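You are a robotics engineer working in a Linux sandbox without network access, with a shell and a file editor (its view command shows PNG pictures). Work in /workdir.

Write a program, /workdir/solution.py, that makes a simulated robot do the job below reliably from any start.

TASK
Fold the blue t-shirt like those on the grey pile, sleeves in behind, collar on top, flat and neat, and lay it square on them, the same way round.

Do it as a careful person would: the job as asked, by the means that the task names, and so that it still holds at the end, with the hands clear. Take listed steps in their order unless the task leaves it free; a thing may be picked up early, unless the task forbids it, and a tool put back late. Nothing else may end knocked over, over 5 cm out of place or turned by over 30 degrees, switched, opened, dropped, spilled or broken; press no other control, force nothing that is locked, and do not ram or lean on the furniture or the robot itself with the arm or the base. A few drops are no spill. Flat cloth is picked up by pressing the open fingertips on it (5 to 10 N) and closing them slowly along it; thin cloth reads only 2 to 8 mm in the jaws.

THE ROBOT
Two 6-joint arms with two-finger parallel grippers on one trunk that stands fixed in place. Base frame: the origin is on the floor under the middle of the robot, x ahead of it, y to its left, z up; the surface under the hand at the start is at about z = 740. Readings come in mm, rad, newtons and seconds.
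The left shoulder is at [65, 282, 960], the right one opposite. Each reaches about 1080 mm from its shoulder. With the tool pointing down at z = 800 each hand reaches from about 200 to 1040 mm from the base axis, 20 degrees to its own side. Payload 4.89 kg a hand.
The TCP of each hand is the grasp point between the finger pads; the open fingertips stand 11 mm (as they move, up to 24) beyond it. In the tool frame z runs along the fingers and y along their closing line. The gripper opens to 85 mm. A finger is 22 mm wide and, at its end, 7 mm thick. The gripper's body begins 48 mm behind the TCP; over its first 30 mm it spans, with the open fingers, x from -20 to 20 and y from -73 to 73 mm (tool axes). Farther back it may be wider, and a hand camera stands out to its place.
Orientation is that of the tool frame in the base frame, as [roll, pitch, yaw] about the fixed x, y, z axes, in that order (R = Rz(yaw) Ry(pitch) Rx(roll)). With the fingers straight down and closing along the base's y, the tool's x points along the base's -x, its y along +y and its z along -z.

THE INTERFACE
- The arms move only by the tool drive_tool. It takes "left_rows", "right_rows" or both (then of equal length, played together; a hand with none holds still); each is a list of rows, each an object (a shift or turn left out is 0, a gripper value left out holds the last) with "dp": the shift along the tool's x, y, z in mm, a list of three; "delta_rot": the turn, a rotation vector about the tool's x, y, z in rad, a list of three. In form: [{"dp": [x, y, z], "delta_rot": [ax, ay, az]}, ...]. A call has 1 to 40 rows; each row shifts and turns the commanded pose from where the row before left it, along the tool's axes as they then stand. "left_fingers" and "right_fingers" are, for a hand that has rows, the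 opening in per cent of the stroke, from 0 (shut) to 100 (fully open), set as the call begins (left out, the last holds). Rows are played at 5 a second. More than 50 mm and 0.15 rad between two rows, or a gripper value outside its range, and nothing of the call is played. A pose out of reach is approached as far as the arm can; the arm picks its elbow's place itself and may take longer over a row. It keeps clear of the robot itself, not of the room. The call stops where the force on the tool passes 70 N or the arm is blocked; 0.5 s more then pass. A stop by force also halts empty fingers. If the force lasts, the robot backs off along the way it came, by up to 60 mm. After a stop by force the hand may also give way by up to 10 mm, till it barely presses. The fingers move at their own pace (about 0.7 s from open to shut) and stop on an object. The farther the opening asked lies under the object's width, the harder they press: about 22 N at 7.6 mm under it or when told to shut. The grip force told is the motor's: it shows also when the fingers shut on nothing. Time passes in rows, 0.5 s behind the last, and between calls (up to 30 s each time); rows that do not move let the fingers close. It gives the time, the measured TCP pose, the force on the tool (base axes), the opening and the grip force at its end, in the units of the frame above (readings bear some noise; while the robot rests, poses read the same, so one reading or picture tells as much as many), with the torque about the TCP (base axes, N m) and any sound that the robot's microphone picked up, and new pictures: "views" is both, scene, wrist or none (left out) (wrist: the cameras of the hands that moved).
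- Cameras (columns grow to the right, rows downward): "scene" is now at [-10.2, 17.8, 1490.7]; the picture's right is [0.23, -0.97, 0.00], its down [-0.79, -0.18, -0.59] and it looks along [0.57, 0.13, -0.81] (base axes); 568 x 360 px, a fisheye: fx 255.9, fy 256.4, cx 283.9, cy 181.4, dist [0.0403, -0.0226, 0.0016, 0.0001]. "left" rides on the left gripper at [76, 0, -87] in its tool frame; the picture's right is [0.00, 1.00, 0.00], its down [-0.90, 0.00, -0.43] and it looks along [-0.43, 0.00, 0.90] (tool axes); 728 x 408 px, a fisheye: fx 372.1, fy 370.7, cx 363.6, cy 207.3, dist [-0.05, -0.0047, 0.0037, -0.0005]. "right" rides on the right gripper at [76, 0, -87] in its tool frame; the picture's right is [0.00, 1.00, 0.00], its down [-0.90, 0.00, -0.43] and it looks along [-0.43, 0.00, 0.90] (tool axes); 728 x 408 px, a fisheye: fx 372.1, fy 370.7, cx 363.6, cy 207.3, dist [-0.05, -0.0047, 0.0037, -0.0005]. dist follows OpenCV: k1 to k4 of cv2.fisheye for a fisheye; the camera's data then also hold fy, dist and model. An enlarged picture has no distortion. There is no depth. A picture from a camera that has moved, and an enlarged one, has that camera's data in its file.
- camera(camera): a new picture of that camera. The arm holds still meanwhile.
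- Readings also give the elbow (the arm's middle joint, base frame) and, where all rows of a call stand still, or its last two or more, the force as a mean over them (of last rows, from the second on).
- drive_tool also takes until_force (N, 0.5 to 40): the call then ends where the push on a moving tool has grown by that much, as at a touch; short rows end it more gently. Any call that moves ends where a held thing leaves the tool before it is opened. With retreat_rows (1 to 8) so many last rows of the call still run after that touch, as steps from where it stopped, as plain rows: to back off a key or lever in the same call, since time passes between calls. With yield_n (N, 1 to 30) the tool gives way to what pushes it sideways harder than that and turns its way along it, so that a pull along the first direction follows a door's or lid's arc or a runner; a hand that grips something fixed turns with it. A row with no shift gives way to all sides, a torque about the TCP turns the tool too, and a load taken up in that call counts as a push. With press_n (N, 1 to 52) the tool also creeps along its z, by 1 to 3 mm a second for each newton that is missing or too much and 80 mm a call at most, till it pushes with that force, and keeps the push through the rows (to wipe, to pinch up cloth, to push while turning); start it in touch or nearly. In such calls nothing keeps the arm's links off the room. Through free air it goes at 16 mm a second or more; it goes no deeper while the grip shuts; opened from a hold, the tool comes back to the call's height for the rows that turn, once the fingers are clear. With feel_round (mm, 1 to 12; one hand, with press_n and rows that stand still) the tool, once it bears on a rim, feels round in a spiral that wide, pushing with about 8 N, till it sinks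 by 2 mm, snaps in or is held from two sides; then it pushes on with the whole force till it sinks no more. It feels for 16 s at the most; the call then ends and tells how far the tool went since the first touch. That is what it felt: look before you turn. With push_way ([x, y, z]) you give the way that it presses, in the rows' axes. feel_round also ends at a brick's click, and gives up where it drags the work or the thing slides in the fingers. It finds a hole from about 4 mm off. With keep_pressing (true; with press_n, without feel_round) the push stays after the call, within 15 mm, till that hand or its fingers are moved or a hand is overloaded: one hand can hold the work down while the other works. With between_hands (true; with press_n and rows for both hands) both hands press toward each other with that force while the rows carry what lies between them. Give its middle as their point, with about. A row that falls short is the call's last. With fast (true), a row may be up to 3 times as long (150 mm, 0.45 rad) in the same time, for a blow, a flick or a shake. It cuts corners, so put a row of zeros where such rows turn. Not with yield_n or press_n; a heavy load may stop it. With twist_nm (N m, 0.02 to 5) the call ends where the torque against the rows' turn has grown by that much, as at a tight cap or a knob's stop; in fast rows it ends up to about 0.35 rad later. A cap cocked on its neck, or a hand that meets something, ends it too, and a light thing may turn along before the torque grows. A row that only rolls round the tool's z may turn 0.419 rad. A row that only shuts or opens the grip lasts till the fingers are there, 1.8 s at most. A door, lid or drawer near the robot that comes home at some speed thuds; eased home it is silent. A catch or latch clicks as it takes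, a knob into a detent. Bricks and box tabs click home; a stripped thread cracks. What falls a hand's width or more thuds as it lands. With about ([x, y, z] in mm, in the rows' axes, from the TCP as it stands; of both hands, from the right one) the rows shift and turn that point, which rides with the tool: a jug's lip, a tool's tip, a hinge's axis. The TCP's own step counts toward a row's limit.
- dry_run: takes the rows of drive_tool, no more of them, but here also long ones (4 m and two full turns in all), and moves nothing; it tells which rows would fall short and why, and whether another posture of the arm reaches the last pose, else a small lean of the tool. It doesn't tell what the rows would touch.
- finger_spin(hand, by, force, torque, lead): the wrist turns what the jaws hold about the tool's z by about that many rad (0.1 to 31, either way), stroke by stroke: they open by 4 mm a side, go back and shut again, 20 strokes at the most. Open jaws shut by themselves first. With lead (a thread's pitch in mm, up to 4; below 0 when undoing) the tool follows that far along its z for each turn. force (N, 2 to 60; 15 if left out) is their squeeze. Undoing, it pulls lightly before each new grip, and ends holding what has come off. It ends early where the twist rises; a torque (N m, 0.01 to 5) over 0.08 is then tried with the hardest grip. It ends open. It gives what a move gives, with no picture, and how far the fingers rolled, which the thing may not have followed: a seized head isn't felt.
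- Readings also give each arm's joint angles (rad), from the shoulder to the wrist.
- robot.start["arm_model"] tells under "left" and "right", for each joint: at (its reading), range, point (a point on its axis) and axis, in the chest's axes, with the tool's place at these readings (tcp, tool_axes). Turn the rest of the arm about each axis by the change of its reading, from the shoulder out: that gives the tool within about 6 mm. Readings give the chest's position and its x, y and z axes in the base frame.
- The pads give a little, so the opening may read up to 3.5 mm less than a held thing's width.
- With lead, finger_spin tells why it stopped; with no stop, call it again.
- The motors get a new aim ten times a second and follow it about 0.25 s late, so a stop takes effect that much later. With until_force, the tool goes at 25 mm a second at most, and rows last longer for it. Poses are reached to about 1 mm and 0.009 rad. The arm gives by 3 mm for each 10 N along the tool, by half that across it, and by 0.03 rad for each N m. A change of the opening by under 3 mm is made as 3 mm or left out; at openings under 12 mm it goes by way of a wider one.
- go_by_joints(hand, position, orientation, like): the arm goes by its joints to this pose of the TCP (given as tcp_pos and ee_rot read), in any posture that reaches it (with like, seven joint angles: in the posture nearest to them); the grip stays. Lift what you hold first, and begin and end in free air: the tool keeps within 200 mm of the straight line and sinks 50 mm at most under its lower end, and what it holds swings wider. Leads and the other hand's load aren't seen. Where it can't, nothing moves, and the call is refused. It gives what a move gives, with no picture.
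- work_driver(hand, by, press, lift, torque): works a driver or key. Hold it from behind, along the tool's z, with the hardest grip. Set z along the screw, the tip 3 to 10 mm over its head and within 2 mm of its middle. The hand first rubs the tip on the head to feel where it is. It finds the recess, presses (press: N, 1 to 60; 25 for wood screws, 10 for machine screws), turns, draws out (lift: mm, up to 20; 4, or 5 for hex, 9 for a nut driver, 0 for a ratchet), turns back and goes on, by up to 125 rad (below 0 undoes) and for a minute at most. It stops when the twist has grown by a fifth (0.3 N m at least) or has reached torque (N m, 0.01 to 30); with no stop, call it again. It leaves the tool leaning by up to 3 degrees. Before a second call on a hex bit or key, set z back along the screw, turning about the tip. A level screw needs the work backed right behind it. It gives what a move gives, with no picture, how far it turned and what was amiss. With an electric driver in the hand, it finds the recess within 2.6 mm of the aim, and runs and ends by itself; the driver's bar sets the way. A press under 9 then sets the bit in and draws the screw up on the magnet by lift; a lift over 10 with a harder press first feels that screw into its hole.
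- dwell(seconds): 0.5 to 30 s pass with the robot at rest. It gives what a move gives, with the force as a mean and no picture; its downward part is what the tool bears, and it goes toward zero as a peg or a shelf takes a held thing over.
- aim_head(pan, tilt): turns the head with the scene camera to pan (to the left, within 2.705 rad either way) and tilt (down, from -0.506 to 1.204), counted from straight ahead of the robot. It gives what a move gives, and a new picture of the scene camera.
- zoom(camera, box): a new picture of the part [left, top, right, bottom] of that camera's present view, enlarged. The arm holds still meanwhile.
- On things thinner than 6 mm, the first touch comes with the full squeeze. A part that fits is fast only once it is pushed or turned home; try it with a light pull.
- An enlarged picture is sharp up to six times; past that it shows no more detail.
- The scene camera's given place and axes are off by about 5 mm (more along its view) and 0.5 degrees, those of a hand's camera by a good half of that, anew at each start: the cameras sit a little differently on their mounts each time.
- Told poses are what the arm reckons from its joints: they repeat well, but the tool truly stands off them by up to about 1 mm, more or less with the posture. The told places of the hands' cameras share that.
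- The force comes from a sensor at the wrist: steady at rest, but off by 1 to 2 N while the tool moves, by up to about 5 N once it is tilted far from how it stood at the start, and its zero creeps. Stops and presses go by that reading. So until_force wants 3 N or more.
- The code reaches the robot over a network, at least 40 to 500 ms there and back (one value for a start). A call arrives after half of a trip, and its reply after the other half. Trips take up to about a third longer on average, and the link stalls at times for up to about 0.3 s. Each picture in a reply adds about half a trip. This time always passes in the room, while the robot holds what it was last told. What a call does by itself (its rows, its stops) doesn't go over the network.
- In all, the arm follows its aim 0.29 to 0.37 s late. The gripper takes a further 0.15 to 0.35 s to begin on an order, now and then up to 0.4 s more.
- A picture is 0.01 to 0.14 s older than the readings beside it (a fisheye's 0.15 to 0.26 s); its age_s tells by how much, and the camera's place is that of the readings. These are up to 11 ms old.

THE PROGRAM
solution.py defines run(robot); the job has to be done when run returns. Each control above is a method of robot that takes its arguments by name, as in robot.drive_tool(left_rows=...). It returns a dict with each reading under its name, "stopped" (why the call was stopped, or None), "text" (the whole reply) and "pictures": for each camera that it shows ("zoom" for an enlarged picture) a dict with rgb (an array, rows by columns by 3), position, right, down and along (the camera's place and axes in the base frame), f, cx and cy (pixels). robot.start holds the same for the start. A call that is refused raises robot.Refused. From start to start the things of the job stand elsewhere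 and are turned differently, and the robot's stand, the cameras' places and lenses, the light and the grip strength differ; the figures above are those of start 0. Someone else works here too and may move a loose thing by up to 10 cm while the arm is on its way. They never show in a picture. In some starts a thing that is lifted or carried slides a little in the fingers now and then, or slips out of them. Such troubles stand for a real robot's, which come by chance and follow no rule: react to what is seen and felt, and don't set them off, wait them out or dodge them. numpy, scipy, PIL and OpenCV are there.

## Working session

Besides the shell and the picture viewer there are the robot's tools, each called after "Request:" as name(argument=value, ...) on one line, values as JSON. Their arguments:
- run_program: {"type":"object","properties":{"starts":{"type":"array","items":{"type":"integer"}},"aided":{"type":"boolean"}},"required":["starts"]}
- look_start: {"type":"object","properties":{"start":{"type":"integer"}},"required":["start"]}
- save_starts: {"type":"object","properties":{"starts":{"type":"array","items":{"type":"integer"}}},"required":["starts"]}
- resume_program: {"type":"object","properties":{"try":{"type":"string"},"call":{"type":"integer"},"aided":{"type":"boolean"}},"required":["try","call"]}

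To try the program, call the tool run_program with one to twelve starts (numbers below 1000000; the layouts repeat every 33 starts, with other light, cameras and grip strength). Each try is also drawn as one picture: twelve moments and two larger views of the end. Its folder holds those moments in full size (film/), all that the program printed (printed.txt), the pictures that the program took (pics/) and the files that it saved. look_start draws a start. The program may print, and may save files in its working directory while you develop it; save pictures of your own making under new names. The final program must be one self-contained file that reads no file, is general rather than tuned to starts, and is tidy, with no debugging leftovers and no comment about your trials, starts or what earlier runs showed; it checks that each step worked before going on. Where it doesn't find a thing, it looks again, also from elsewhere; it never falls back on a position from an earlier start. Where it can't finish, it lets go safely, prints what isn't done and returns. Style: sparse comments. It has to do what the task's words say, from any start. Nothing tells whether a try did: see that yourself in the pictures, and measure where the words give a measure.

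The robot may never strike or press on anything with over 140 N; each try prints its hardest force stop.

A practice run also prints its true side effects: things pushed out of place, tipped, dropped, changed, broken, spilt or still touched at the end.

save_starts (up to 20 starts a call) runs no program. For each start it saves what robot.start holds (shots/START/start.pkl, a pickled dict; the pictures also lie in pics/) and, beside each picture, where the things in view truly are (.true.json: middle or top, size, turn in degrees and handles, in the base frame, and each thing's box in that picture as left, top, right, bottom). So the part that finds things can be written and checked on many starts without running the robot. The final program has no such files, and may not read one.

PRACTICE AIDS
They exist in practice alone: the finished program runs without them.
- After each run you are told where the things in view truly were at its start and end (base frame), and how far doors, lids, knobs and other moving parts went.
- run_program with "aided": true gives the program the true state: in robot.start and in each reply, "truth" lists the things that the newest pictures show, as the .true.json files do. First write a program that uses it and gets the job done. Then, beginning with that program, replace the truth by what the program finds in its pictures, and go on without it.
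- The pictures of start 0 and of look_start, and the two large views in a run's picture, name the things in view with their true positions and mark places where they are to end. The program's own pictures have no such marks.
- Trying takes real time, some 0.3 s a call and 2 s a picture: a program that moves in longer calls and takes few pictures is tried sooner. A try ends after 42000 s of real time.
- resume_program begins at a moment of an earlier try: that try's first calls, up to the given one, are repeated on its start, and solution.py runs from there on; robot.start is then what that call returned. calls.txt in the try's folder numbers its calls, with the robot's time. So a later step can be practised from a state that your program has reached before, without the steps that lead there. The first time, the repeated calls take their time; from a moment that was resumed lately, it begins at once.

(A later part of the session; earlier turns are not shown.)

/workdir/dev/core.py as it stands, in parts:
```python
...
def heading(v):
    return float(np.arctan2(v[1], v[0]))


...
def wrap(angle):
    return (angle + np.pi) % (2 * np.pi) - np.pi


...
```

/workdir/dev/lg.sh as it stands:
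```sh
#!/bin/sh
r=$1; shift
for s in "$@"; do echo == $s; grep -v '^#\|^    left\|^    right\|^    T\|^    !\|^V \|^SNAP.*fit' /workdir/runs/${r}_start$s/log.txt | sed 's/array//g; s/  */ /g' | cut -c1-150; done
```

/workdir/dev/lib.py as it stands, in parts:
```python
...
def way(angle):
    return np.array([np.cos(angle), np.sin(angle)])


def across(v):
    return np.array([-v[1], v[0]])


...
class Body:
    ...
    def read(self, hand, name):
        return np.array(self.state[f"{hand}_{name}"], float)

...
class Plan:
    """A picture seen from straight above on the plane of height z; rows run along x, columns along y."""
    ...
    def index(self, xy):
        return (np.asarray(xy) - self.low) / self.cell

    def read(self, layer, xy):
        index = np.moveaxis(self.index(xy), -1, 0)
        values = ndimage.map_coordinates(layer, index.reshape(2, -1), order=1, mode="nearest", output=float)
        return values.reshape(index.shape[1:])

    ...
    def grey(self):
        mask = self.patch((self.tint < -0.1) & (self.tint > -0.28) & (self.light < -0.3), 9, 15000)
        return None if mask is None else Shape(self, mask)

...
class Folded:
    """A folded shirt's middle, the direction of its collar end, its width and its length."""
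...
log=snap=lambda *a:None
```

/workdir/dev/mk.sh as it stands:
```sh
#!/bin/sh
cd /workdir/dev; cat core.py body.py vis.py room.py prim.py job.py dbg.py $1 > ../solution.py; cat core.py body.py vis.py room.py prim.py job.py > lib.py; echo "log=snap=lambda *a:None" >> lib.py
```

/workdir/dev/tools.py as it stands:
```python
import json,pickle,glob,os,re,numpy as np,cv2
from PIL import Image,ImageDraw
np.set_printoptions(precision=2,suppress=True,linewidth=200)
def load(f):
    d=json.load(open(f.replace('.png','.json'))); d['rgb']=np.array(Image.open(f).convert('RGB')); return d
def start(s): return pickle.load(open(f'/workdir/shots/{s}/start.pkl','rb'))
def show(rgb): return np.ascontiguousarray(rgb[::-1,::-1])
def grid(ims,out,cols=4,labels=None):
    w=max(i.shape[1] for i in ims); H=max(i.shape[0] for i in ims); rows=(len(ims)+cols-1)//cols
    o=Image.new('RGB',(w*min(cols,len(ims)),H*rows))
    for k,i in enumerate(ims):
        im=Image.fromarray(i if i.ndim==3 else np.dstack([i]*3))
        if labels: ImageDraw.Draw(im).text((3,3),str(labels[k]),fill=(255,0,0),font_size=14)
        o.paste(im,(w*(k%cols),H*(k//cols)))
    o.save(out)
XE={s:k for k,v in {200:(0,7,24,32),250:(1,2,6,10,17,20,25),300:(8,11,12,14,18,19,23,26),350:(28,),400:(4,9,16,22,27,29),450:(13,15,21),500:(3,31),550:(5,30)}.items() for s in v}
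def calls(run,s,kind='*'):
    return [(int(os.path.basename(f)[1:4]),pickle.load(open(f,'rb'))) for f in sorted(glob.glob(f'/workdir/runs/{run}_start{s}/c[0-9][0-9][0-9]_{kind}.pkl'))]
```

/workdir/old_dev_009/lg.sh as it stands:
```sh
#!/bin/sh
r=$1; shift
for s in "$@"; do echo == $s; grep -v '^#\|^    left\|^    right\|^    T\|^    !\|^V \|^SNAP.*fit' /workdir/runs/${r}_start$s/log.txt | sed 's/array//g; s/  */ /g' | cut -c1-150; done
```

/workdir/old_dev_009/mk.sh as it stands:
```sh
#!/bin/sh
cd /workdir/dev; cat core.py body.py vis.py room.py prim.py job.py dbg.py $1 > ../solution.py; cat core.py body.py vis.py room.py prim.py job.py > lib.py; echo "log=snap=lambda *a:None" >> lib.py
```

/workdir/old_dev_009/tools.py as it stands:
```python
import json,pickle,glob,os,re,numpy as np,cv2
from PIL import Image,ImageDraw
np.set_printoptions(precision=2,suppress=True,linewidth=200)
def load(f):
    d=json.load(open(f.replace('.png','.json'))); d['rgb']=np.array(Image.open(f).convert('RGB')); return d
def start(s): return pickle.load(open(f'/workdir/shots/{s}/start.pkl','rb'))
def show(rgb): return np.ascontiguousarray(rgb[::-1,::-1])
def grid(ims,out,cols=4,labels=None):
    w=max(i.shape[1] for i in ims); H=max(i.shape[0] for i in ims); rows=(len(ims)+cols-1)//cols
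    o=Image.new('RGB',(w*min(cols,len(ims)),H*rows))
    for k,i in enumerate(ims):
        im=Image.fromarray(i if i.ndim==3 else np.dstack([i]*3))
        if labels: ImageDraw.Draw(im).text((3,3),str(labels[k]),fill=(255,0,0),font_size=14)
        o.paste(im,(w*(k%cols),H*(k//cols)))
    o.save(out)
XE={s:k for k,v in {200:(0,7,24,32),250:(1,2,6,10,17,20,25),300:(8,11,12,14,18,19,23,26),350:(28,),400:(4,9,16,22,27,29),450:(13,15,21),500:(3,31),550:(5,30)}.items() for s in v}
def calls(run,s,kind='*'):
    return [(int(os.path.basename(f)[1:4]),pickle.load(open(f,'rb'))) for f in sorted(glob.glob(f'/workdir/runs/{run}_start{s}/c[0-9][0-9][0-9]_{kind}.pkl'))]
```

View /workdir/pics/a.png

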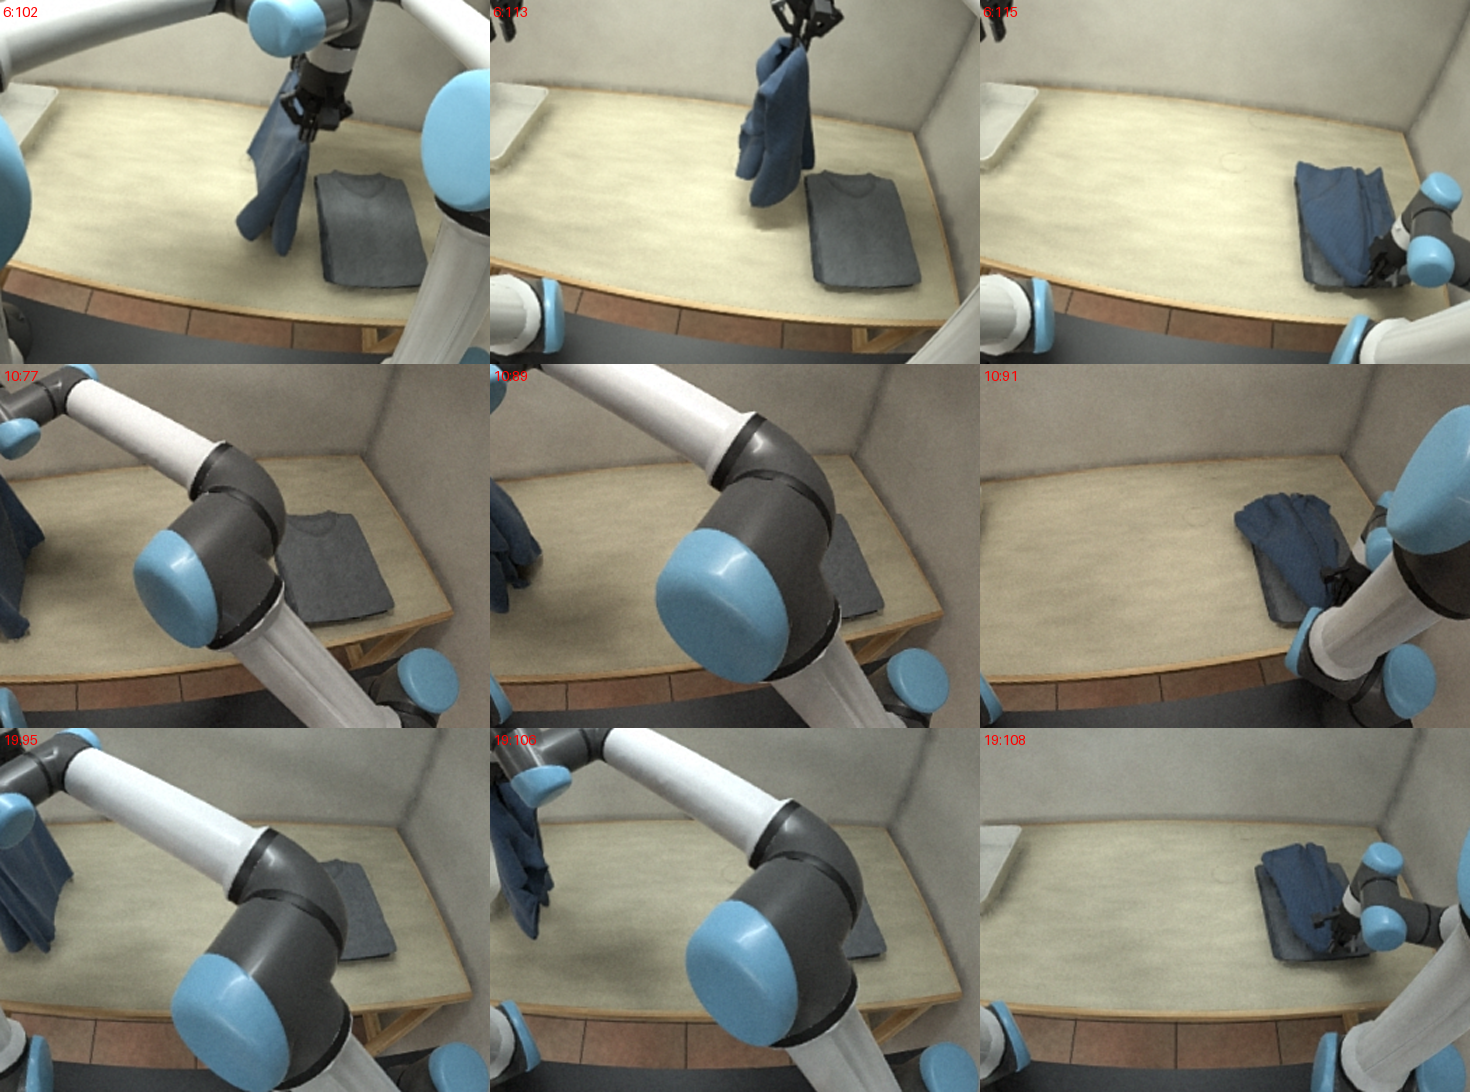

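View /workdir/runs/010_start6/film/09_215s.png

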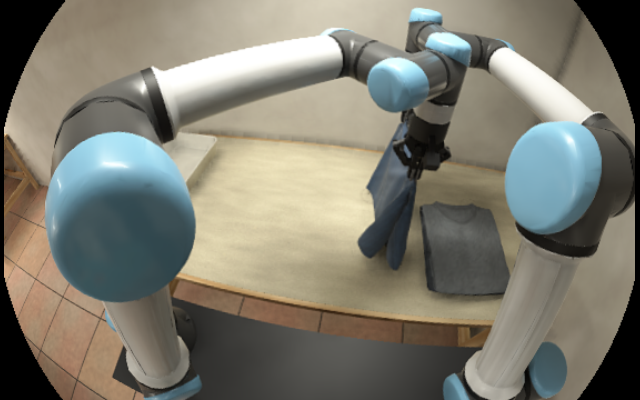

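```bash
cd /workdir/dev && cat > piles.py <<'E'
from tools import *
from lib import way,across
P={}
for n in range(33):
    th=[]
    for f in glob.glob(f'/workdir/shots/{n}/pics/*.true.json'): th+=json.load(open(f))['things']
    p=[t for t in th if 'folded' in t['name'] and t['centre'][2]>760]
    if p: P[n]=(*p[0]['centre'][:2],p[0]['yaw'])
P.setdefault(5,(862,-547,-91)); P.setdefault(31,(750,-650,-80))
if __name__=='__main__':
    R=[]
    for n,(x,y,a) in P.items():
        c=way(np.radians(a+90)); l=across(c); m=np.array([x,y]); B=np.array([60,420.]); d=lambda al,asd,B=B:np.linalg.norm(m+al*c+asd*l-B)
        R.append((d(186,125),n,XE[n],x,y,a+90,d(-170,125),d(-170,-125),d(186,-125,np.array([60,-420])),d(-170,-125,np.array([60,-420]))))
    for r in sorted(R): print('FL %4.0f  n %2d xe %d pile %4.0f %4.0f %4.0f  NL %4.0f NR %4.0f | right FR %4.0f NR %4.0f'%r)
    print([t for t in th if 'folded' in t['name']][:1])
E
python3 piles.py
```

```text
FL  764  n 24 xe 200 pile  413 -235   -2  NL  557 NR  794 | right FR  537 NR  191
FL  846  n 32 xe 200 pile  534 -312   13  NL  706 NR  953 | right FR  684 NR  340
FL  875  n 25 xe 250 pile  571 -209   -4  NL  604 NR  813 | right FR  692 NR  347
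FL  905  n  6 xe 250 pile  510 -376    5  NL  737 NR  980 | right FR  649 NR  307
FL  915  n  2 xe 250 pile  570 -281   -3  NL  665 NR  882 | right FR  689 NR  334
FL  933  n 14 xe 300 pile  569 -362    6  NL  750 NR  989 | right FR  709 NR  363
FL  952  n  7 xe 200 pile  526 -414    3  NL  774 NR 1014 | right FR  667 NR  329
FL  955  n 23 xe 300 pile  594 -332    0  NL  725 NR  950 | right FR  721 NR  366
FL  955  n 22 xe 400 pile  631 -300    2  NL  720 NR  943 | right FR  761 NR  406
FL  961  n 16 xe 400 pile  659 -391   21  NL  853 NR 1101 | right FR  818 NR  507
FL  962  n  8 xe 300 pile  515 -427    1  NL  778 NR 1016 | right FR  656 NR  317
FL  965  n 18 xe 300 pile  568 -343   -6  NL  714 NR  929 | right FR  683 NR  327
FL  982  n 10 xe 250 pile  478 -469   -2  NL  799 NR 1037 | right FR  626 NR  296
FL  984  n 26 xe 300 pile  586 -319  -12  NL  698 NR  891 | right FR  685 NR  334
FL  989  n 19 xe 300 pile  605 -388    3  NL  784 NR 1016 | right FR  742 NR  395
FL 1000  n 20 xe 250 pile  582 -454    8  NL  844 NR 1087 | right FR  736 NR  413
FL 1003  n 11 xe 300 pile  608 -333  -10  NL  723 NR  920 | right FR  713 NR  359
FL 1009  n 12 xe 300 pile  556 -387  -12  NL  740 NR  944 | right FR  664 NR  308
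FL 1015  n  0 xe 200 pile  472 -472  -11  NL  784 NR 1007 | right FR  608 NR  263
FL 1016  n 28 xe 350 pile  640 -497   22  NL  943 NR 1193 | right FR  809 NR  535
FL 1023  n 17 xe 250 pile  573 -441   -2  NL  809 NR 1037 | right FR  711 NR  367
FL 1025  n  3 xe 500 pile  763 -230    2  NL  749 NR  948 | right FR  896 NR  541
FL 1032  n  4 xe 400 pile  663 -364   -1  NL  787 NR 1003 | right FR  790 NR  436
FL 1040  n  9 xe 400 pile  649 -305  -17  NL  723 NR  885 | right FR  733 NR  392
FL 1081  n 15 xe 450 pile  698 -411    1  NL  848 NR 1068 | right FR  834 NR  485
FL 1111  n 29 xe 400 pile  682 -376  -17  NL  799 NR  964 | right FR  774 NR  424
FL 1122  n 27 xe 400 pile  703 -369  -17  NL  807 NR  967 | right FR  794 NR  444
FL 1136  n 13 xe 450 pile  746 -445    2  NL  905 NR 1124 | right FR  888 NR  543
FL 1140  n 30 xe 550 pile  853 -223  -10  NL  812 NR  952 | right FR  955 NR  613
FL 1154  n 21 xe 450 pile  751 -502    8  NL  965 NR 1198 | right FR  911 NR  587
FL 1250  n 31 xe 500 pile  750 -650   10  NL 1097 NR 1338 | right FR  951 NR  665
FL 1302  n  5 xe 550 pile  862 -547   -1  NL 1052 NR 1258 | right FR 1018 NR  677
FL 1335  n  1 xe 250 pile  514 -903    6  NL 1246 NR 1495 | right FR  878 NR  692
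[{'name': 'folded work t-shirt', 'centre': [534.0, -312.0, 769.0], 'size': [286.0, 372.0, 20.0], 'yaw': -77.0, 'tilt': 0, 'foot_top_z': [760.0, 779.0], 'box': [317, 164, 419, 252]}]
```

```bash
cd /workdir/dev && python3 - <<'E'
import re
for s in (0,4,6,8,9,10,19,12,13,14,16,2):
    L=open(f'/workdir/runs/010_start{s}/log.txt').read().split('\n#'); out=[]; tag='L'; prev=None
    for k,b in enumerate(L):
        W=re.findall(r'(left|right) \[(.*?)\] F \[(.*?)\] w ([\d.]+) g ([\d.]+)',b)
        if any(float(w[3])<15 for w in W): prev=','.join(f"{w[3]}/{float(w[4]):.0f}" for w in W); first=prev if not first else first
        else:
            if prev: out.append(f'{tag}:{first}>{prev}'); prev=None; tag='L'
            first=None
        for key,t in (('   lay','D'),('212.0]]','S'),('143.0]]','F'),('   tuck','T'),('   carry','C')):
            if key in b and not (t=='D' and tag in 'SF'): tag=t
        for m in re.findall(r'AGAIN (.*)',b): out.append('<'+m[:24]+'>')
    print(s,' '.join(out))
E
```

```text
0 L:4.4/22>4.0/22 D:4.0/6,8.0/14>4.0/5,6.8/11 S:4.8/8,7.6/17>3.6/22,6.5/14 S:6.1/14,6.1/16>5.5/13,5.1/14 S:4.0/22,3.2/22>4.0/22,3.2/22 S:3.6/22,3.6/22>3.6/22,3.6/22 F:4.4/13,4.0/22>4.0/22,4.0/22 F:5.1/5,6.1/5>4.4/2,2.9/22
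4 L:5.9/8>4.0/37 L:6.5/10>4.3/37 D:5.6/24,8.7/21>4.3/37,8.4/24 S:5.6/9,4.7/4>4.3/37,4.3/5 S:4.3/23,4.7/5>3.7/37,3.1/37 S:5.6/7,4.3/4>4.0/37,2.8/37 S:5.3/4,5.3/6>3.1/36,4.7/5 F:5.6/6,4.3/7>3.1/37,4.3/6
6 L:6.7/17>6.3/16 D:3.7/13,5.9/24>3.7/13,4.8/42 L:4.4/14>4.4/13 D:3.7/43,4.8/8>3.7/43,4.8/7 S:4.4/9,4.4/10>4.1/7,4.1/9 S:4.8/6,5.2/10>3.3/42,4.4/6 F:4.8/8,4.4/10>5.2/10,4.4/10 T:4.1/10,3.3/43>4.1/10,3.3/43 T:3.0/19,4.4/43>3.0/19,4.4/43 C:5.9/34>5.5/32
8 L:4.8/25>4.4/25 D:4.8/8,7.2/18>4.0/26,6.4/16 S:6.8/3,7.6/15>3.2/26,6.8/13 S:4.0/26,4.8/5>4.0/25,4.4/5 S:5.2/8,6.4/3>3.6/26,2.8/26 F:5.6/4,3.2/26>3.2/26,2.8/26 T:4.4/8,3.6/10>4.0/8,3.6/10 C:3.2/26>3.2/26
9 L:6.4/7>6.0/5 D:6.0/15,4.8/12>5.3/29,3.2/29 D:4.8/3,4.4/5>3.7/29,4.8/6 S:4.4/9,7.1/21>3.9/8,5.3/28 S:5.3/4,4.4/2>3.2/29,2.8/29 S:3.7/21,6.4/6>3.7/20,2.8/28 S:3.7/19,3.9/21>3.2/29,4.8/3 D:4.4/13,4.4/16>3.7/28,3.9/29
10 L:6.8/14>6.4/12 D:4.8/8,8.1/37>4.4/6,8.1/36 D:3.6/42,2.0/42>3.6/42,2.0/42 S:4.0/10,3.2/42>4.0/10,3.2/41 F:13.7/2,4.0/11>4.0/10,4.0/11 T:4.0/15,3.6/42>4.0/15,3.6/42 T:2.3/17,2.9/11>2.3/17,2.3/10 C:4.0/9>4.0/9 L:4.0/10>4.0/9
19 L:5.2/33>4.9/33 D:3.5/33,7.7/21>3.1/33,7.3/20 S:6.3/4,7.3/17>3.1/33,6.3/13 S:5.6/4,8.0/14>3.5/32,6.6/12 S:5.6/4,5.9/7>3.5/33,3.1/33 S:5.2/3,5.9/3>3.1/33,3.5/32 F:5.2/3,4.9/4>3.1/33,2.8/32 T:4.5/9,3.5/33>3.8/7,3.5/33 T:7.3/18,3.1/33>7.7/18,3.1/33 C:3.5/33>3.5/32 L:3.5/33>3.5/32
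12 L:5.6/3>3.1/21 D:6.4/4,6.4/8>4.8/21,3.9/3 D:3.9/12,2.8/8>3.6/21,2.8/8 <stopped in row 5 (right > S:4.8/3,5.9/4>4.8/3,0.0/18 L:4.8/3>4.8/3 D:4.8/2,5.3/5>2.5/20,2.5/20 F:5.9/3,4.5/7>3.1/20,3.9/7 S:5.9/6,5.3/2>3.6/21,3.6/21 F:5.6/5,3.9/9>3.9/21,3.1/21
13 L:4.3/32>4.1/32 D:4.8/32,8.0/24>4.8/32,7.6/24 S:4.8/5,5.2/22>4.8/5,4.3/21 S:4.8/5,3.6/8>4.3/4,3.2/8 F:5.6/6,5.2/6>5.2/5,4.8/4 F:6.4/6,5.6/5>5.2/4,5.6/5 T:4.1/32,3.6/32>4.1/32,3.6/32 C:4.1/32>4.1/32
14 L:5.2/19>4.9/20 D:4.3/20,8.4/15>4.3/19,8.4/14 <the shirt slipped from t> D:6.1/7,4.3/3>4.9/19,0.0/17 L:5.2/20>5.2/19 D:4.9/20,5.2/12>4.3/20,5.2/11 S:6.4/12,4.1/20>5.2/20,3.5/19 D:4.1/20,2.9/8>3.5/20,2.9/9 D:6.4/8,7.5/8>6.1/8,7.2/7
16 L:5.9/13>4.7/24 L:5.9/4>4.3/24 L:4.3/7>3.7/5 L:5.3/6>4.0/24 D:6.5/16,5.3/3>5.9/16,3.1/23 D:4.0/15,5.6/8>4.0/16,4.3/24 <the shirt slipped from t> D:5.3/3,5.3/0>5.3/2,0.0/19 <the shirt slipped from t> D:4.0/19,4.3/0>4.0/19,0.0/20
2 L:6.4/17>4.8/44 L:5.3/28>4.8/27 D:3.5/12,7.7/17>3.5/13,6.8/14 D:4.0/15,4.0/9>4.0/16,4.0/9 S:4.0/11,5.5/11>3.5/10,4.0/44 S:3.5/44,4.8/8>3.5/43,4.8/6 F:5.3/7,3.5/8>5.3/7,3.3/6 F:4.8/8,4.0/13>4.8/8,4.0/13
```

```bash
cd /workdir/dev && sh lg.sh 010 4 12 14 16 2 9 | grep 'AGAIN\|==\|merit\|seam\|side \|span\|widths' | awk '/widths/{ if ($0 ~ /True/ || prev ~ /True/ || 1) {n=split($0,a," "); printf " w%s[%s %s %s]%s", a[2], a[4], a[10], a[n-1], substr(a[n],1,1)}; next} /merit/{printf "\n"} {printf "%s;", $0}' | sed 's/flip//; s/top //; s/going//; s/merit/m/; s/area/a/; s/\.0//g' | cut -c1-190
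```

```text
== 4;
 m 0.21 a 61;
 m 0.2 a 102;
 m 0.14 a 112; span 692;
 m 0.54 a 208; seam 0.27; w1[329 249 0]]F w-1[212 125 0]]F side 1  True right  1 [[75, 185], [668, 212]]; span 574;
 m 0.45 a 269; seam 27; w1[321 243 110]]F w-1[194 213 331]]F side 1  False right  -1 [[77, 185], [668, 212]]; span 564;
 m 0.64 a 315; seam 1.95; w1[189 196 207]]F w-1[316 251 276]]F side -1  False right  1 [[71, 185], [668, 212]]; side -1 flip False top right going 1 [[57, 150], [668, 212]]; side -1 flip Fal
 m 0.63 a 298; seam 1.91; w1[160 171 184]]F w-1[329 253 270]]F side -1  False right  1 [[71, 185], [668, 212]]; span 622;
 m 0.54 a 318; seam 2.15; w1[287 251 250]]T w-1[194 205 237]]F side 1  False right  -1 [[54, 143], [681, 143]];== 12;
 m 0.21 a 57;
 m 0.2 a 94; span 751;
 m 0.28 a 216; span 559;
 m 0.6 a 331; seam 23; w1[322 242 221]]F w-1[319 249 243]]F side -1  False left  -1 [[81, 185], [668, 212]];AGAIN stopped in row 5 (right hand): the held thing left the tool; the commanded p
 m 0.28 a 127; span 669;
 m 0.65 a 241; seam 1.96; w1[334 250 255]]T w-1[184 103 4]]F side 1  False right  -1 [[62, 143], [668, 143]];
 m 0.52 a 258; seam 2; w1[131 118 135]]F w-1[330 251 229]]F side -1  False right  1 [[72, 185], [668, 212]]; span 629;
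 m 0.6 a 311; seam 2.28; w1[304 252 247]]T w-1[186 201 225]]F side 1  False right  -1 [[56, 143], [673, 143]];== 14;
 m 0.21 a 54;
 m 0.23 a 116; span 730;
 m 0.44 a 159; span 734;AGAIN the shirt slipped from the fingers;
 m 0.16 a 95;
 m 0.25 a 91; span 716;
 m 0.62 a 220; seam 0.35; w1[336 249 266]]F w-1[298 112 0]]F side 1  True right  1 [[80, 185], [668, 212]]; span 549;
 m 0.36 a 282; span 536;
 m 0.28 a 275; span 525;== 16;
 m 0.22 a 56;
 m 0.19 a 104;
 m 0.23 a 102;
 m 0.13 a 112;
 m 0.18 a 97; span 654;
 m 0.29 a 209; span 643;
 m 0.31 a 206;AGAIN the shirt slipped from the fingers;
 m 0.34 a 207;AGAIN the shirt slipped from the fingers;== 2;
 m 0.18 a 55;
 m 0.23 a 99;
 m 0.3 a 115; span 674;
 m 0.4 a 171; seam 0.29; w1[342 9 0]]F w-1[331 253 0]]F span 557;
 m 0.4 a 300; seam 0.26; w1[345 245 165]]F w-1[0 252 39]]F side 1  True left  -1 [[75, 185], [668, 212]]; span 589;
 m 0.6 a 284; seam 2.15; w1[337 251 217]]F w-1[165 170 175]]F side 1  False left  1 [[75, 185], [668, 212]]; span 634;
 m 0.63 a 313; seam 2.22; w1[185 200 227]]F w-1[326 250 247]]T side -1  False left  -1 [[54, 143], [673, 143]];
 m 0.66 a 261; seam 1.96; w1[334 251 243]]T w-1[126 122 123]]F side 1  False left  1 [[54, 143], [670, 143]];== 9;
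 m 0.23 a 57;
 m 0.15 a 109; span 713;
 m 0.16 a 135; span 531;
 m 0.44 a 273; seam 0.27; w1[334 256 230]]F w-1[0 196 0]]F side 1  True left  -1 [[76, 185], [668, 212]]; span 575;
 m 0.54 a 282; seam 1.97; w1[353 251 243]]F w-1[167 176 181]]F side 1  False left  1 [[76, 185], [668, 212]]; span 619;
 m 0.38 a 268; seam 2.14; w1[176 187 200]]F w-1[293 220 192]]F side -1  False left  -1 [[74, 185], [668, 212]]; span 635;
 m 0.53 a 289; seam 2.17; w1[314 253 244]]F w-1[174 185 168]]F side 1  False left  1 [[70, 185], [668, 212]]; span 617;
 m 0.25 a 255; span 616;
```

```bash
cd /workdir && cp solution.py old_dev_009/solution_010.py && cat > solution.py <<'E'
import time
def run(robot):
    print(time.time(), sorted(robot.start.keys()), list(robot.start.get('pictures', {})))
E
head -16 runs/010_start6/calls.txt | cut -c1-120; grep -h 'STRIP at\|PACKET' runs/010_start*/log.txt
```

```text
1 2.2 s drive_tool
2 3.4 s aim_head
3 4.7 s aim_head
4 5.0 s zoom
5 8.1 s drive_tool
6 11.4 s drive_tool
7 13.1 s drive_tool
8 14.4 s drive_tool
9 16.1 s drive_tool
10 17.1 s drive_tool
11 18.1 s drive_tool
12 23.6 s drive_tool
13 26.7 s drive_tool
14 27.0 s zoom
15 29.2 s drive_tool
16 31.1 s drive_tool
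PILE [ 473.85 -462.48] [ 1.   -0.06] STRIP at call 70
PACKET [538.73 223.66] [-0.01  1.  ] 356 358 13 at call 80
PILE [ 746.55 -444.23] [1.   0.01] STRIP at call 84
PILE [ 614.26 -383.29] [1.   0.03] STRIP at call 89
PACKET [597.58 270.41] [0.02 1.  ] 312 352 13 at call 98
PILE [ 512.58 -370.89] [1.   0.07] STRIP at call 94
PACKET [560.71  40.23] [ 0.04 -1.  ] 362 366 20 at call 105
PILE [ 519.77 -415.17] [ 1.   -0.02] STRIP at call 80
```

Request:
resume_program(try="010_start6", call=9, aided=true)

```text
start 6: the program ran to its end; ended at 16 s after 0 calls; force stops 0; side effects: work shirt is still touched; picture: runs/011_start6/film.png
truly, at the start (base frame, mm): blue work t-shirt middle [529.0, 138.0, 779.0], its own corners (two of the hem, then the upper outer ends) [[434.0, 231.0, 742.0], [495.0, 175.0, 742.0], [487.0, 82.0, 741.0], [509.0, 282.0, 741.0]], the middle of its top edge [633.0, 77.0, 742.0], 14% lying open; folded work t-shirt middle [510.0, -376.0, 769.0], turned -85.0 degrees; folded work t-shirt middle [525.0, -366.0, 749.0], turned -88.0 degrees
truly, at the end (base frame, mm): blue work t-shirt middle [526.0, 139.0, 777.0], its own corners (two of the hem, then the upper outer ends) [[433.0, 222.0, 741.0], [495.0, 176.0, 741.0], [487.0, 81.0, 741.0], [507.0, 282.0, 741.0]], the middle of its top edge [633.0, 77.0, 742.0], 14% lying open; folded work t-shirt middle [510.0, -376.0, 769.0], turned -85.0 degrees; folded work t-shirt middle [525.0, -366.0, 749.0], turned -88.0 degrees
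1798831239.1353054 ['arm_model', 'chest axes', 'chest position', 'clock', 'head pan, tilt', "left joints allow a turn about the tool's z of", 'left_ee_rot', 'left_elbow', 'left_finger_force', 'left_force', 'left_gripper_width', 'left_joint angles', 'left_mean force', 'left_tcp_pos', 'left_torque', 'pictures', 'right_ee_rot', 'right_elbow', 'right_finger_force', 'right_force', 'right_gripper_width', 'right_joint angles', 'right_mean force', 'right_tcp_pos', 'right_torque', 'stopped', 'text', 'truth'] []
```

Request:
resume_program(try="010_start8", call=9, aided=true)

```text
start 8: the program ran to its end; ended at 14 s after 0 calls; force stops 0; side effects: work shirt is still touched; picture: runs/012_start8/film.png
truly, at the start (base frame, mm): blue work t-shirt middle [549.0, 87.0, 779.0], its own corners (two of the hem, then the upper outer ends) [[421.0, 123.0, 742.0], [501.0, 103.0, 742.0], [540.0, 18.0, 741.0], [461.0, 203.0, 741.0]], the middle of its top edge [670.0, 85.0, 742.0], 14% lying open; folded work t-shirt middle [515.0, -427.0, 769.0], turned -89.0 degrees; folded work t-shirt middle [532.0, -423.0, 749.0], turned -92.0 degrees
truly, at the end (base frame, mm): blue work t-shirt middle [548.0, 87.0, 778.0], its own corners (two of the hem, then the upper outer ends) [[421.0, 123.0, 742.0], [501.0, 103.0, 742.0], [540.0, 18.0, 741.0], [461.0, 203.0, 741.0]], the middle of its top edge [670.0, 85.0, 742.0], 14% lying open; folded work t-shirt middle [515.0, -427.0, 769.0], turned -89.0 degrees; folded work t-shirt middle [532.0, -423.0, 749.0], turned -92.0 degrees
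1798831353.478848 ['arm_model', 'chest axes', 'chest position', 'clock', 'head pan, tilt', "left joints allow a turn about the tool's z of", 'left_ee_rot', 'left_elbow', 'left_finger_force', 'left_force', 'left_gripper_width', 'left_joint angles', 'left_mean force', 'left_tcp_pos', 'left_torque', 'pictures', 'right_ee_rot', 'right_elbow', 'right_finger_force', 'right_force', 'right_gripper_width', 'right_joint angles', 'right_mean force', 'right_tcp_pos', 'right_torque', 'stopped', 'text', 'truth'] []
```

Request:
resume_program(try="010_start8", call=10, aided=true)

```text
start 8: the program ran to its end; ended at 17 s after 0 calls; force stops 0; side effects: work shirt is still touched; picture: runs/013_start8/film.png
truly, at the start (base frame, mm): blue work t-shirt middle [549.0, 87.0, 779.0], its own corners (two of the hem, then the upper outer ends) [[421.0, 123.0, 742.0], [501.0, 103.0, 742.0], [540.0, 18.0, 741.0], [461.0, 203.0, 741.0]], the middle of its top edge [670.0, 85.0, 742.0], 14% lying open; folded work t-shirt middle [515.0, -427.0, 769.0], turned -89.0 degrees; folded work t-shirt middle [532.0, -423.0, 749.0], turned -92.0 degrees
truly, at the end (base frame, mm): blue work t-shirt middle [546.0, 88.0, 778.0], its own corners (two of the hem, then the upper outer ends) [[421.0, 118.0, 741.0], [501.0, 104.0, 741.0], [540.0, 18.0, 741.0], [461.0, 204.0, 741.0]], the middle of its top edge [670.0, 85.0, 742.0], 14% lying open; folded work t-shirt middle [515.0, -427.0, 769.0], turned -89.0 degrees; folded work t-shirt middle [532.0, -423.0, 749.0], turned -92.0 degrees
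1798831452.100272 ['arm_model', 'chest axes', 'chest position', 'clock', 'head pan, tilt', "left joints allow a turn about the tool's z of", 'left_ee_rot', 'left_elbow', 'left_finger_force', 'left_force', 'left_gripper_width', 'left_joint angles', 'left_mean force', 'left_tcp_pos', 'left_torque', 'pictures', 'right_ee_rot', 'right_elbow', 'right_finger_force', 'right_force', 'right_gripper_width', 'right_joint angles', 'right_mean force', 'right_tcp_pos', 'right_torque', 'stopped', 'text', 'truth'] []
```

```bash
ls /workdir/runs | tail -4
```

```text
010_start9
011_start6
012_start8
013_start8
```

```bash
cd /workdir/dev && sh mk.sh x1.py && python3 - <<'E'
from tools import *; from lib import *; from piles import P
ims=[];L=[]
for s in (0,4,6,8,9,10,19,12,13,14,16,2):
    d=pickle.load(open(f'/workdir/runs/010_start{s}/c005_drive_tool.pkl','rb'))
    if 'right' not in d['pictures']: print(s,'none'); continue
    pic=d['pictures']['right']; m=np.array(P[s][:2]); pl=Plan(pic,m-260,m+260,772,2.0); g=pl.grey()
    c=way(np.radians(P[s][2]+90))
    if g is not None:
        f=Folded(g); print(s,np.array(pic['position']).round(),'d along/aside',((f.centre-m)@c).round(1),((f.centre-m)@across(c)).round(1),'ang',np.degrees(wrap(heading(f.collar)-heading(c))).round(1),round(f.width),round(f.length),round(f.notch))
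    im=pl.rgb.copy(); im[~pl.seen]//=3
    cv2.polylines(im,[pl.index(m+np.outer([186,186,-186,-186],c)+np.outer([143,-143,-143,143],across(c)))[:,::-1].round().astype(np.int32)],True,(255,0,0))
    ims.append(show(im)); L.append(s)
    if s==6: Image.fromarray(pic['rgb']).save('/workdir/pics/b.png')
grid(ims,'/workdir/pics/a.png',6,L)
E
```

```text
0 [ 455. -543. 1281.] d along/aside 1.1 -1.9 ang -0.1 274 356 16
4 [ 667. -424. 1282.] d along/aside 2.4 3.1 ang -0.3 268 357 16
6 [ 516. -452. 1280.] d along/aside 1.9 3.4 ang 0.3 268 352 17
8 [ 515. -490. 1280.] d along/aside 1.0 -1.1 ang -0.4 266 359 16
9 [ 630. -382. 1281.] d along/aside -2.9 -2.8 ang 0.9 277 360 16
10 [ 470. -523. 1281.] d along/aside 0.1 7.0 ang 0.1 265 354 16
19 [ 607. -472. 1280.] d along/aside 2.0 0.8 ang 0.4 275 358 17
12 [ 551. -463. 1281.] d along/aside -0.5 -1.8 ang 0.3 272 356 17
13 [ 746. -528. 1281.] d along/aside -1.4 -0.4 ang -0.2 270 352 17
14 [ 569. -425. 1280.] d along/aside -0.5 -0.6 ang -0.5 274 359 17
16 [ 683. -456. 1280.] d along/aside 0.2 -0.5 ang 0.5 273 354 16
2 [ 565. -355. 1282.] d along/aside 3.1 3.9 ang -0.3 274 357 17
```

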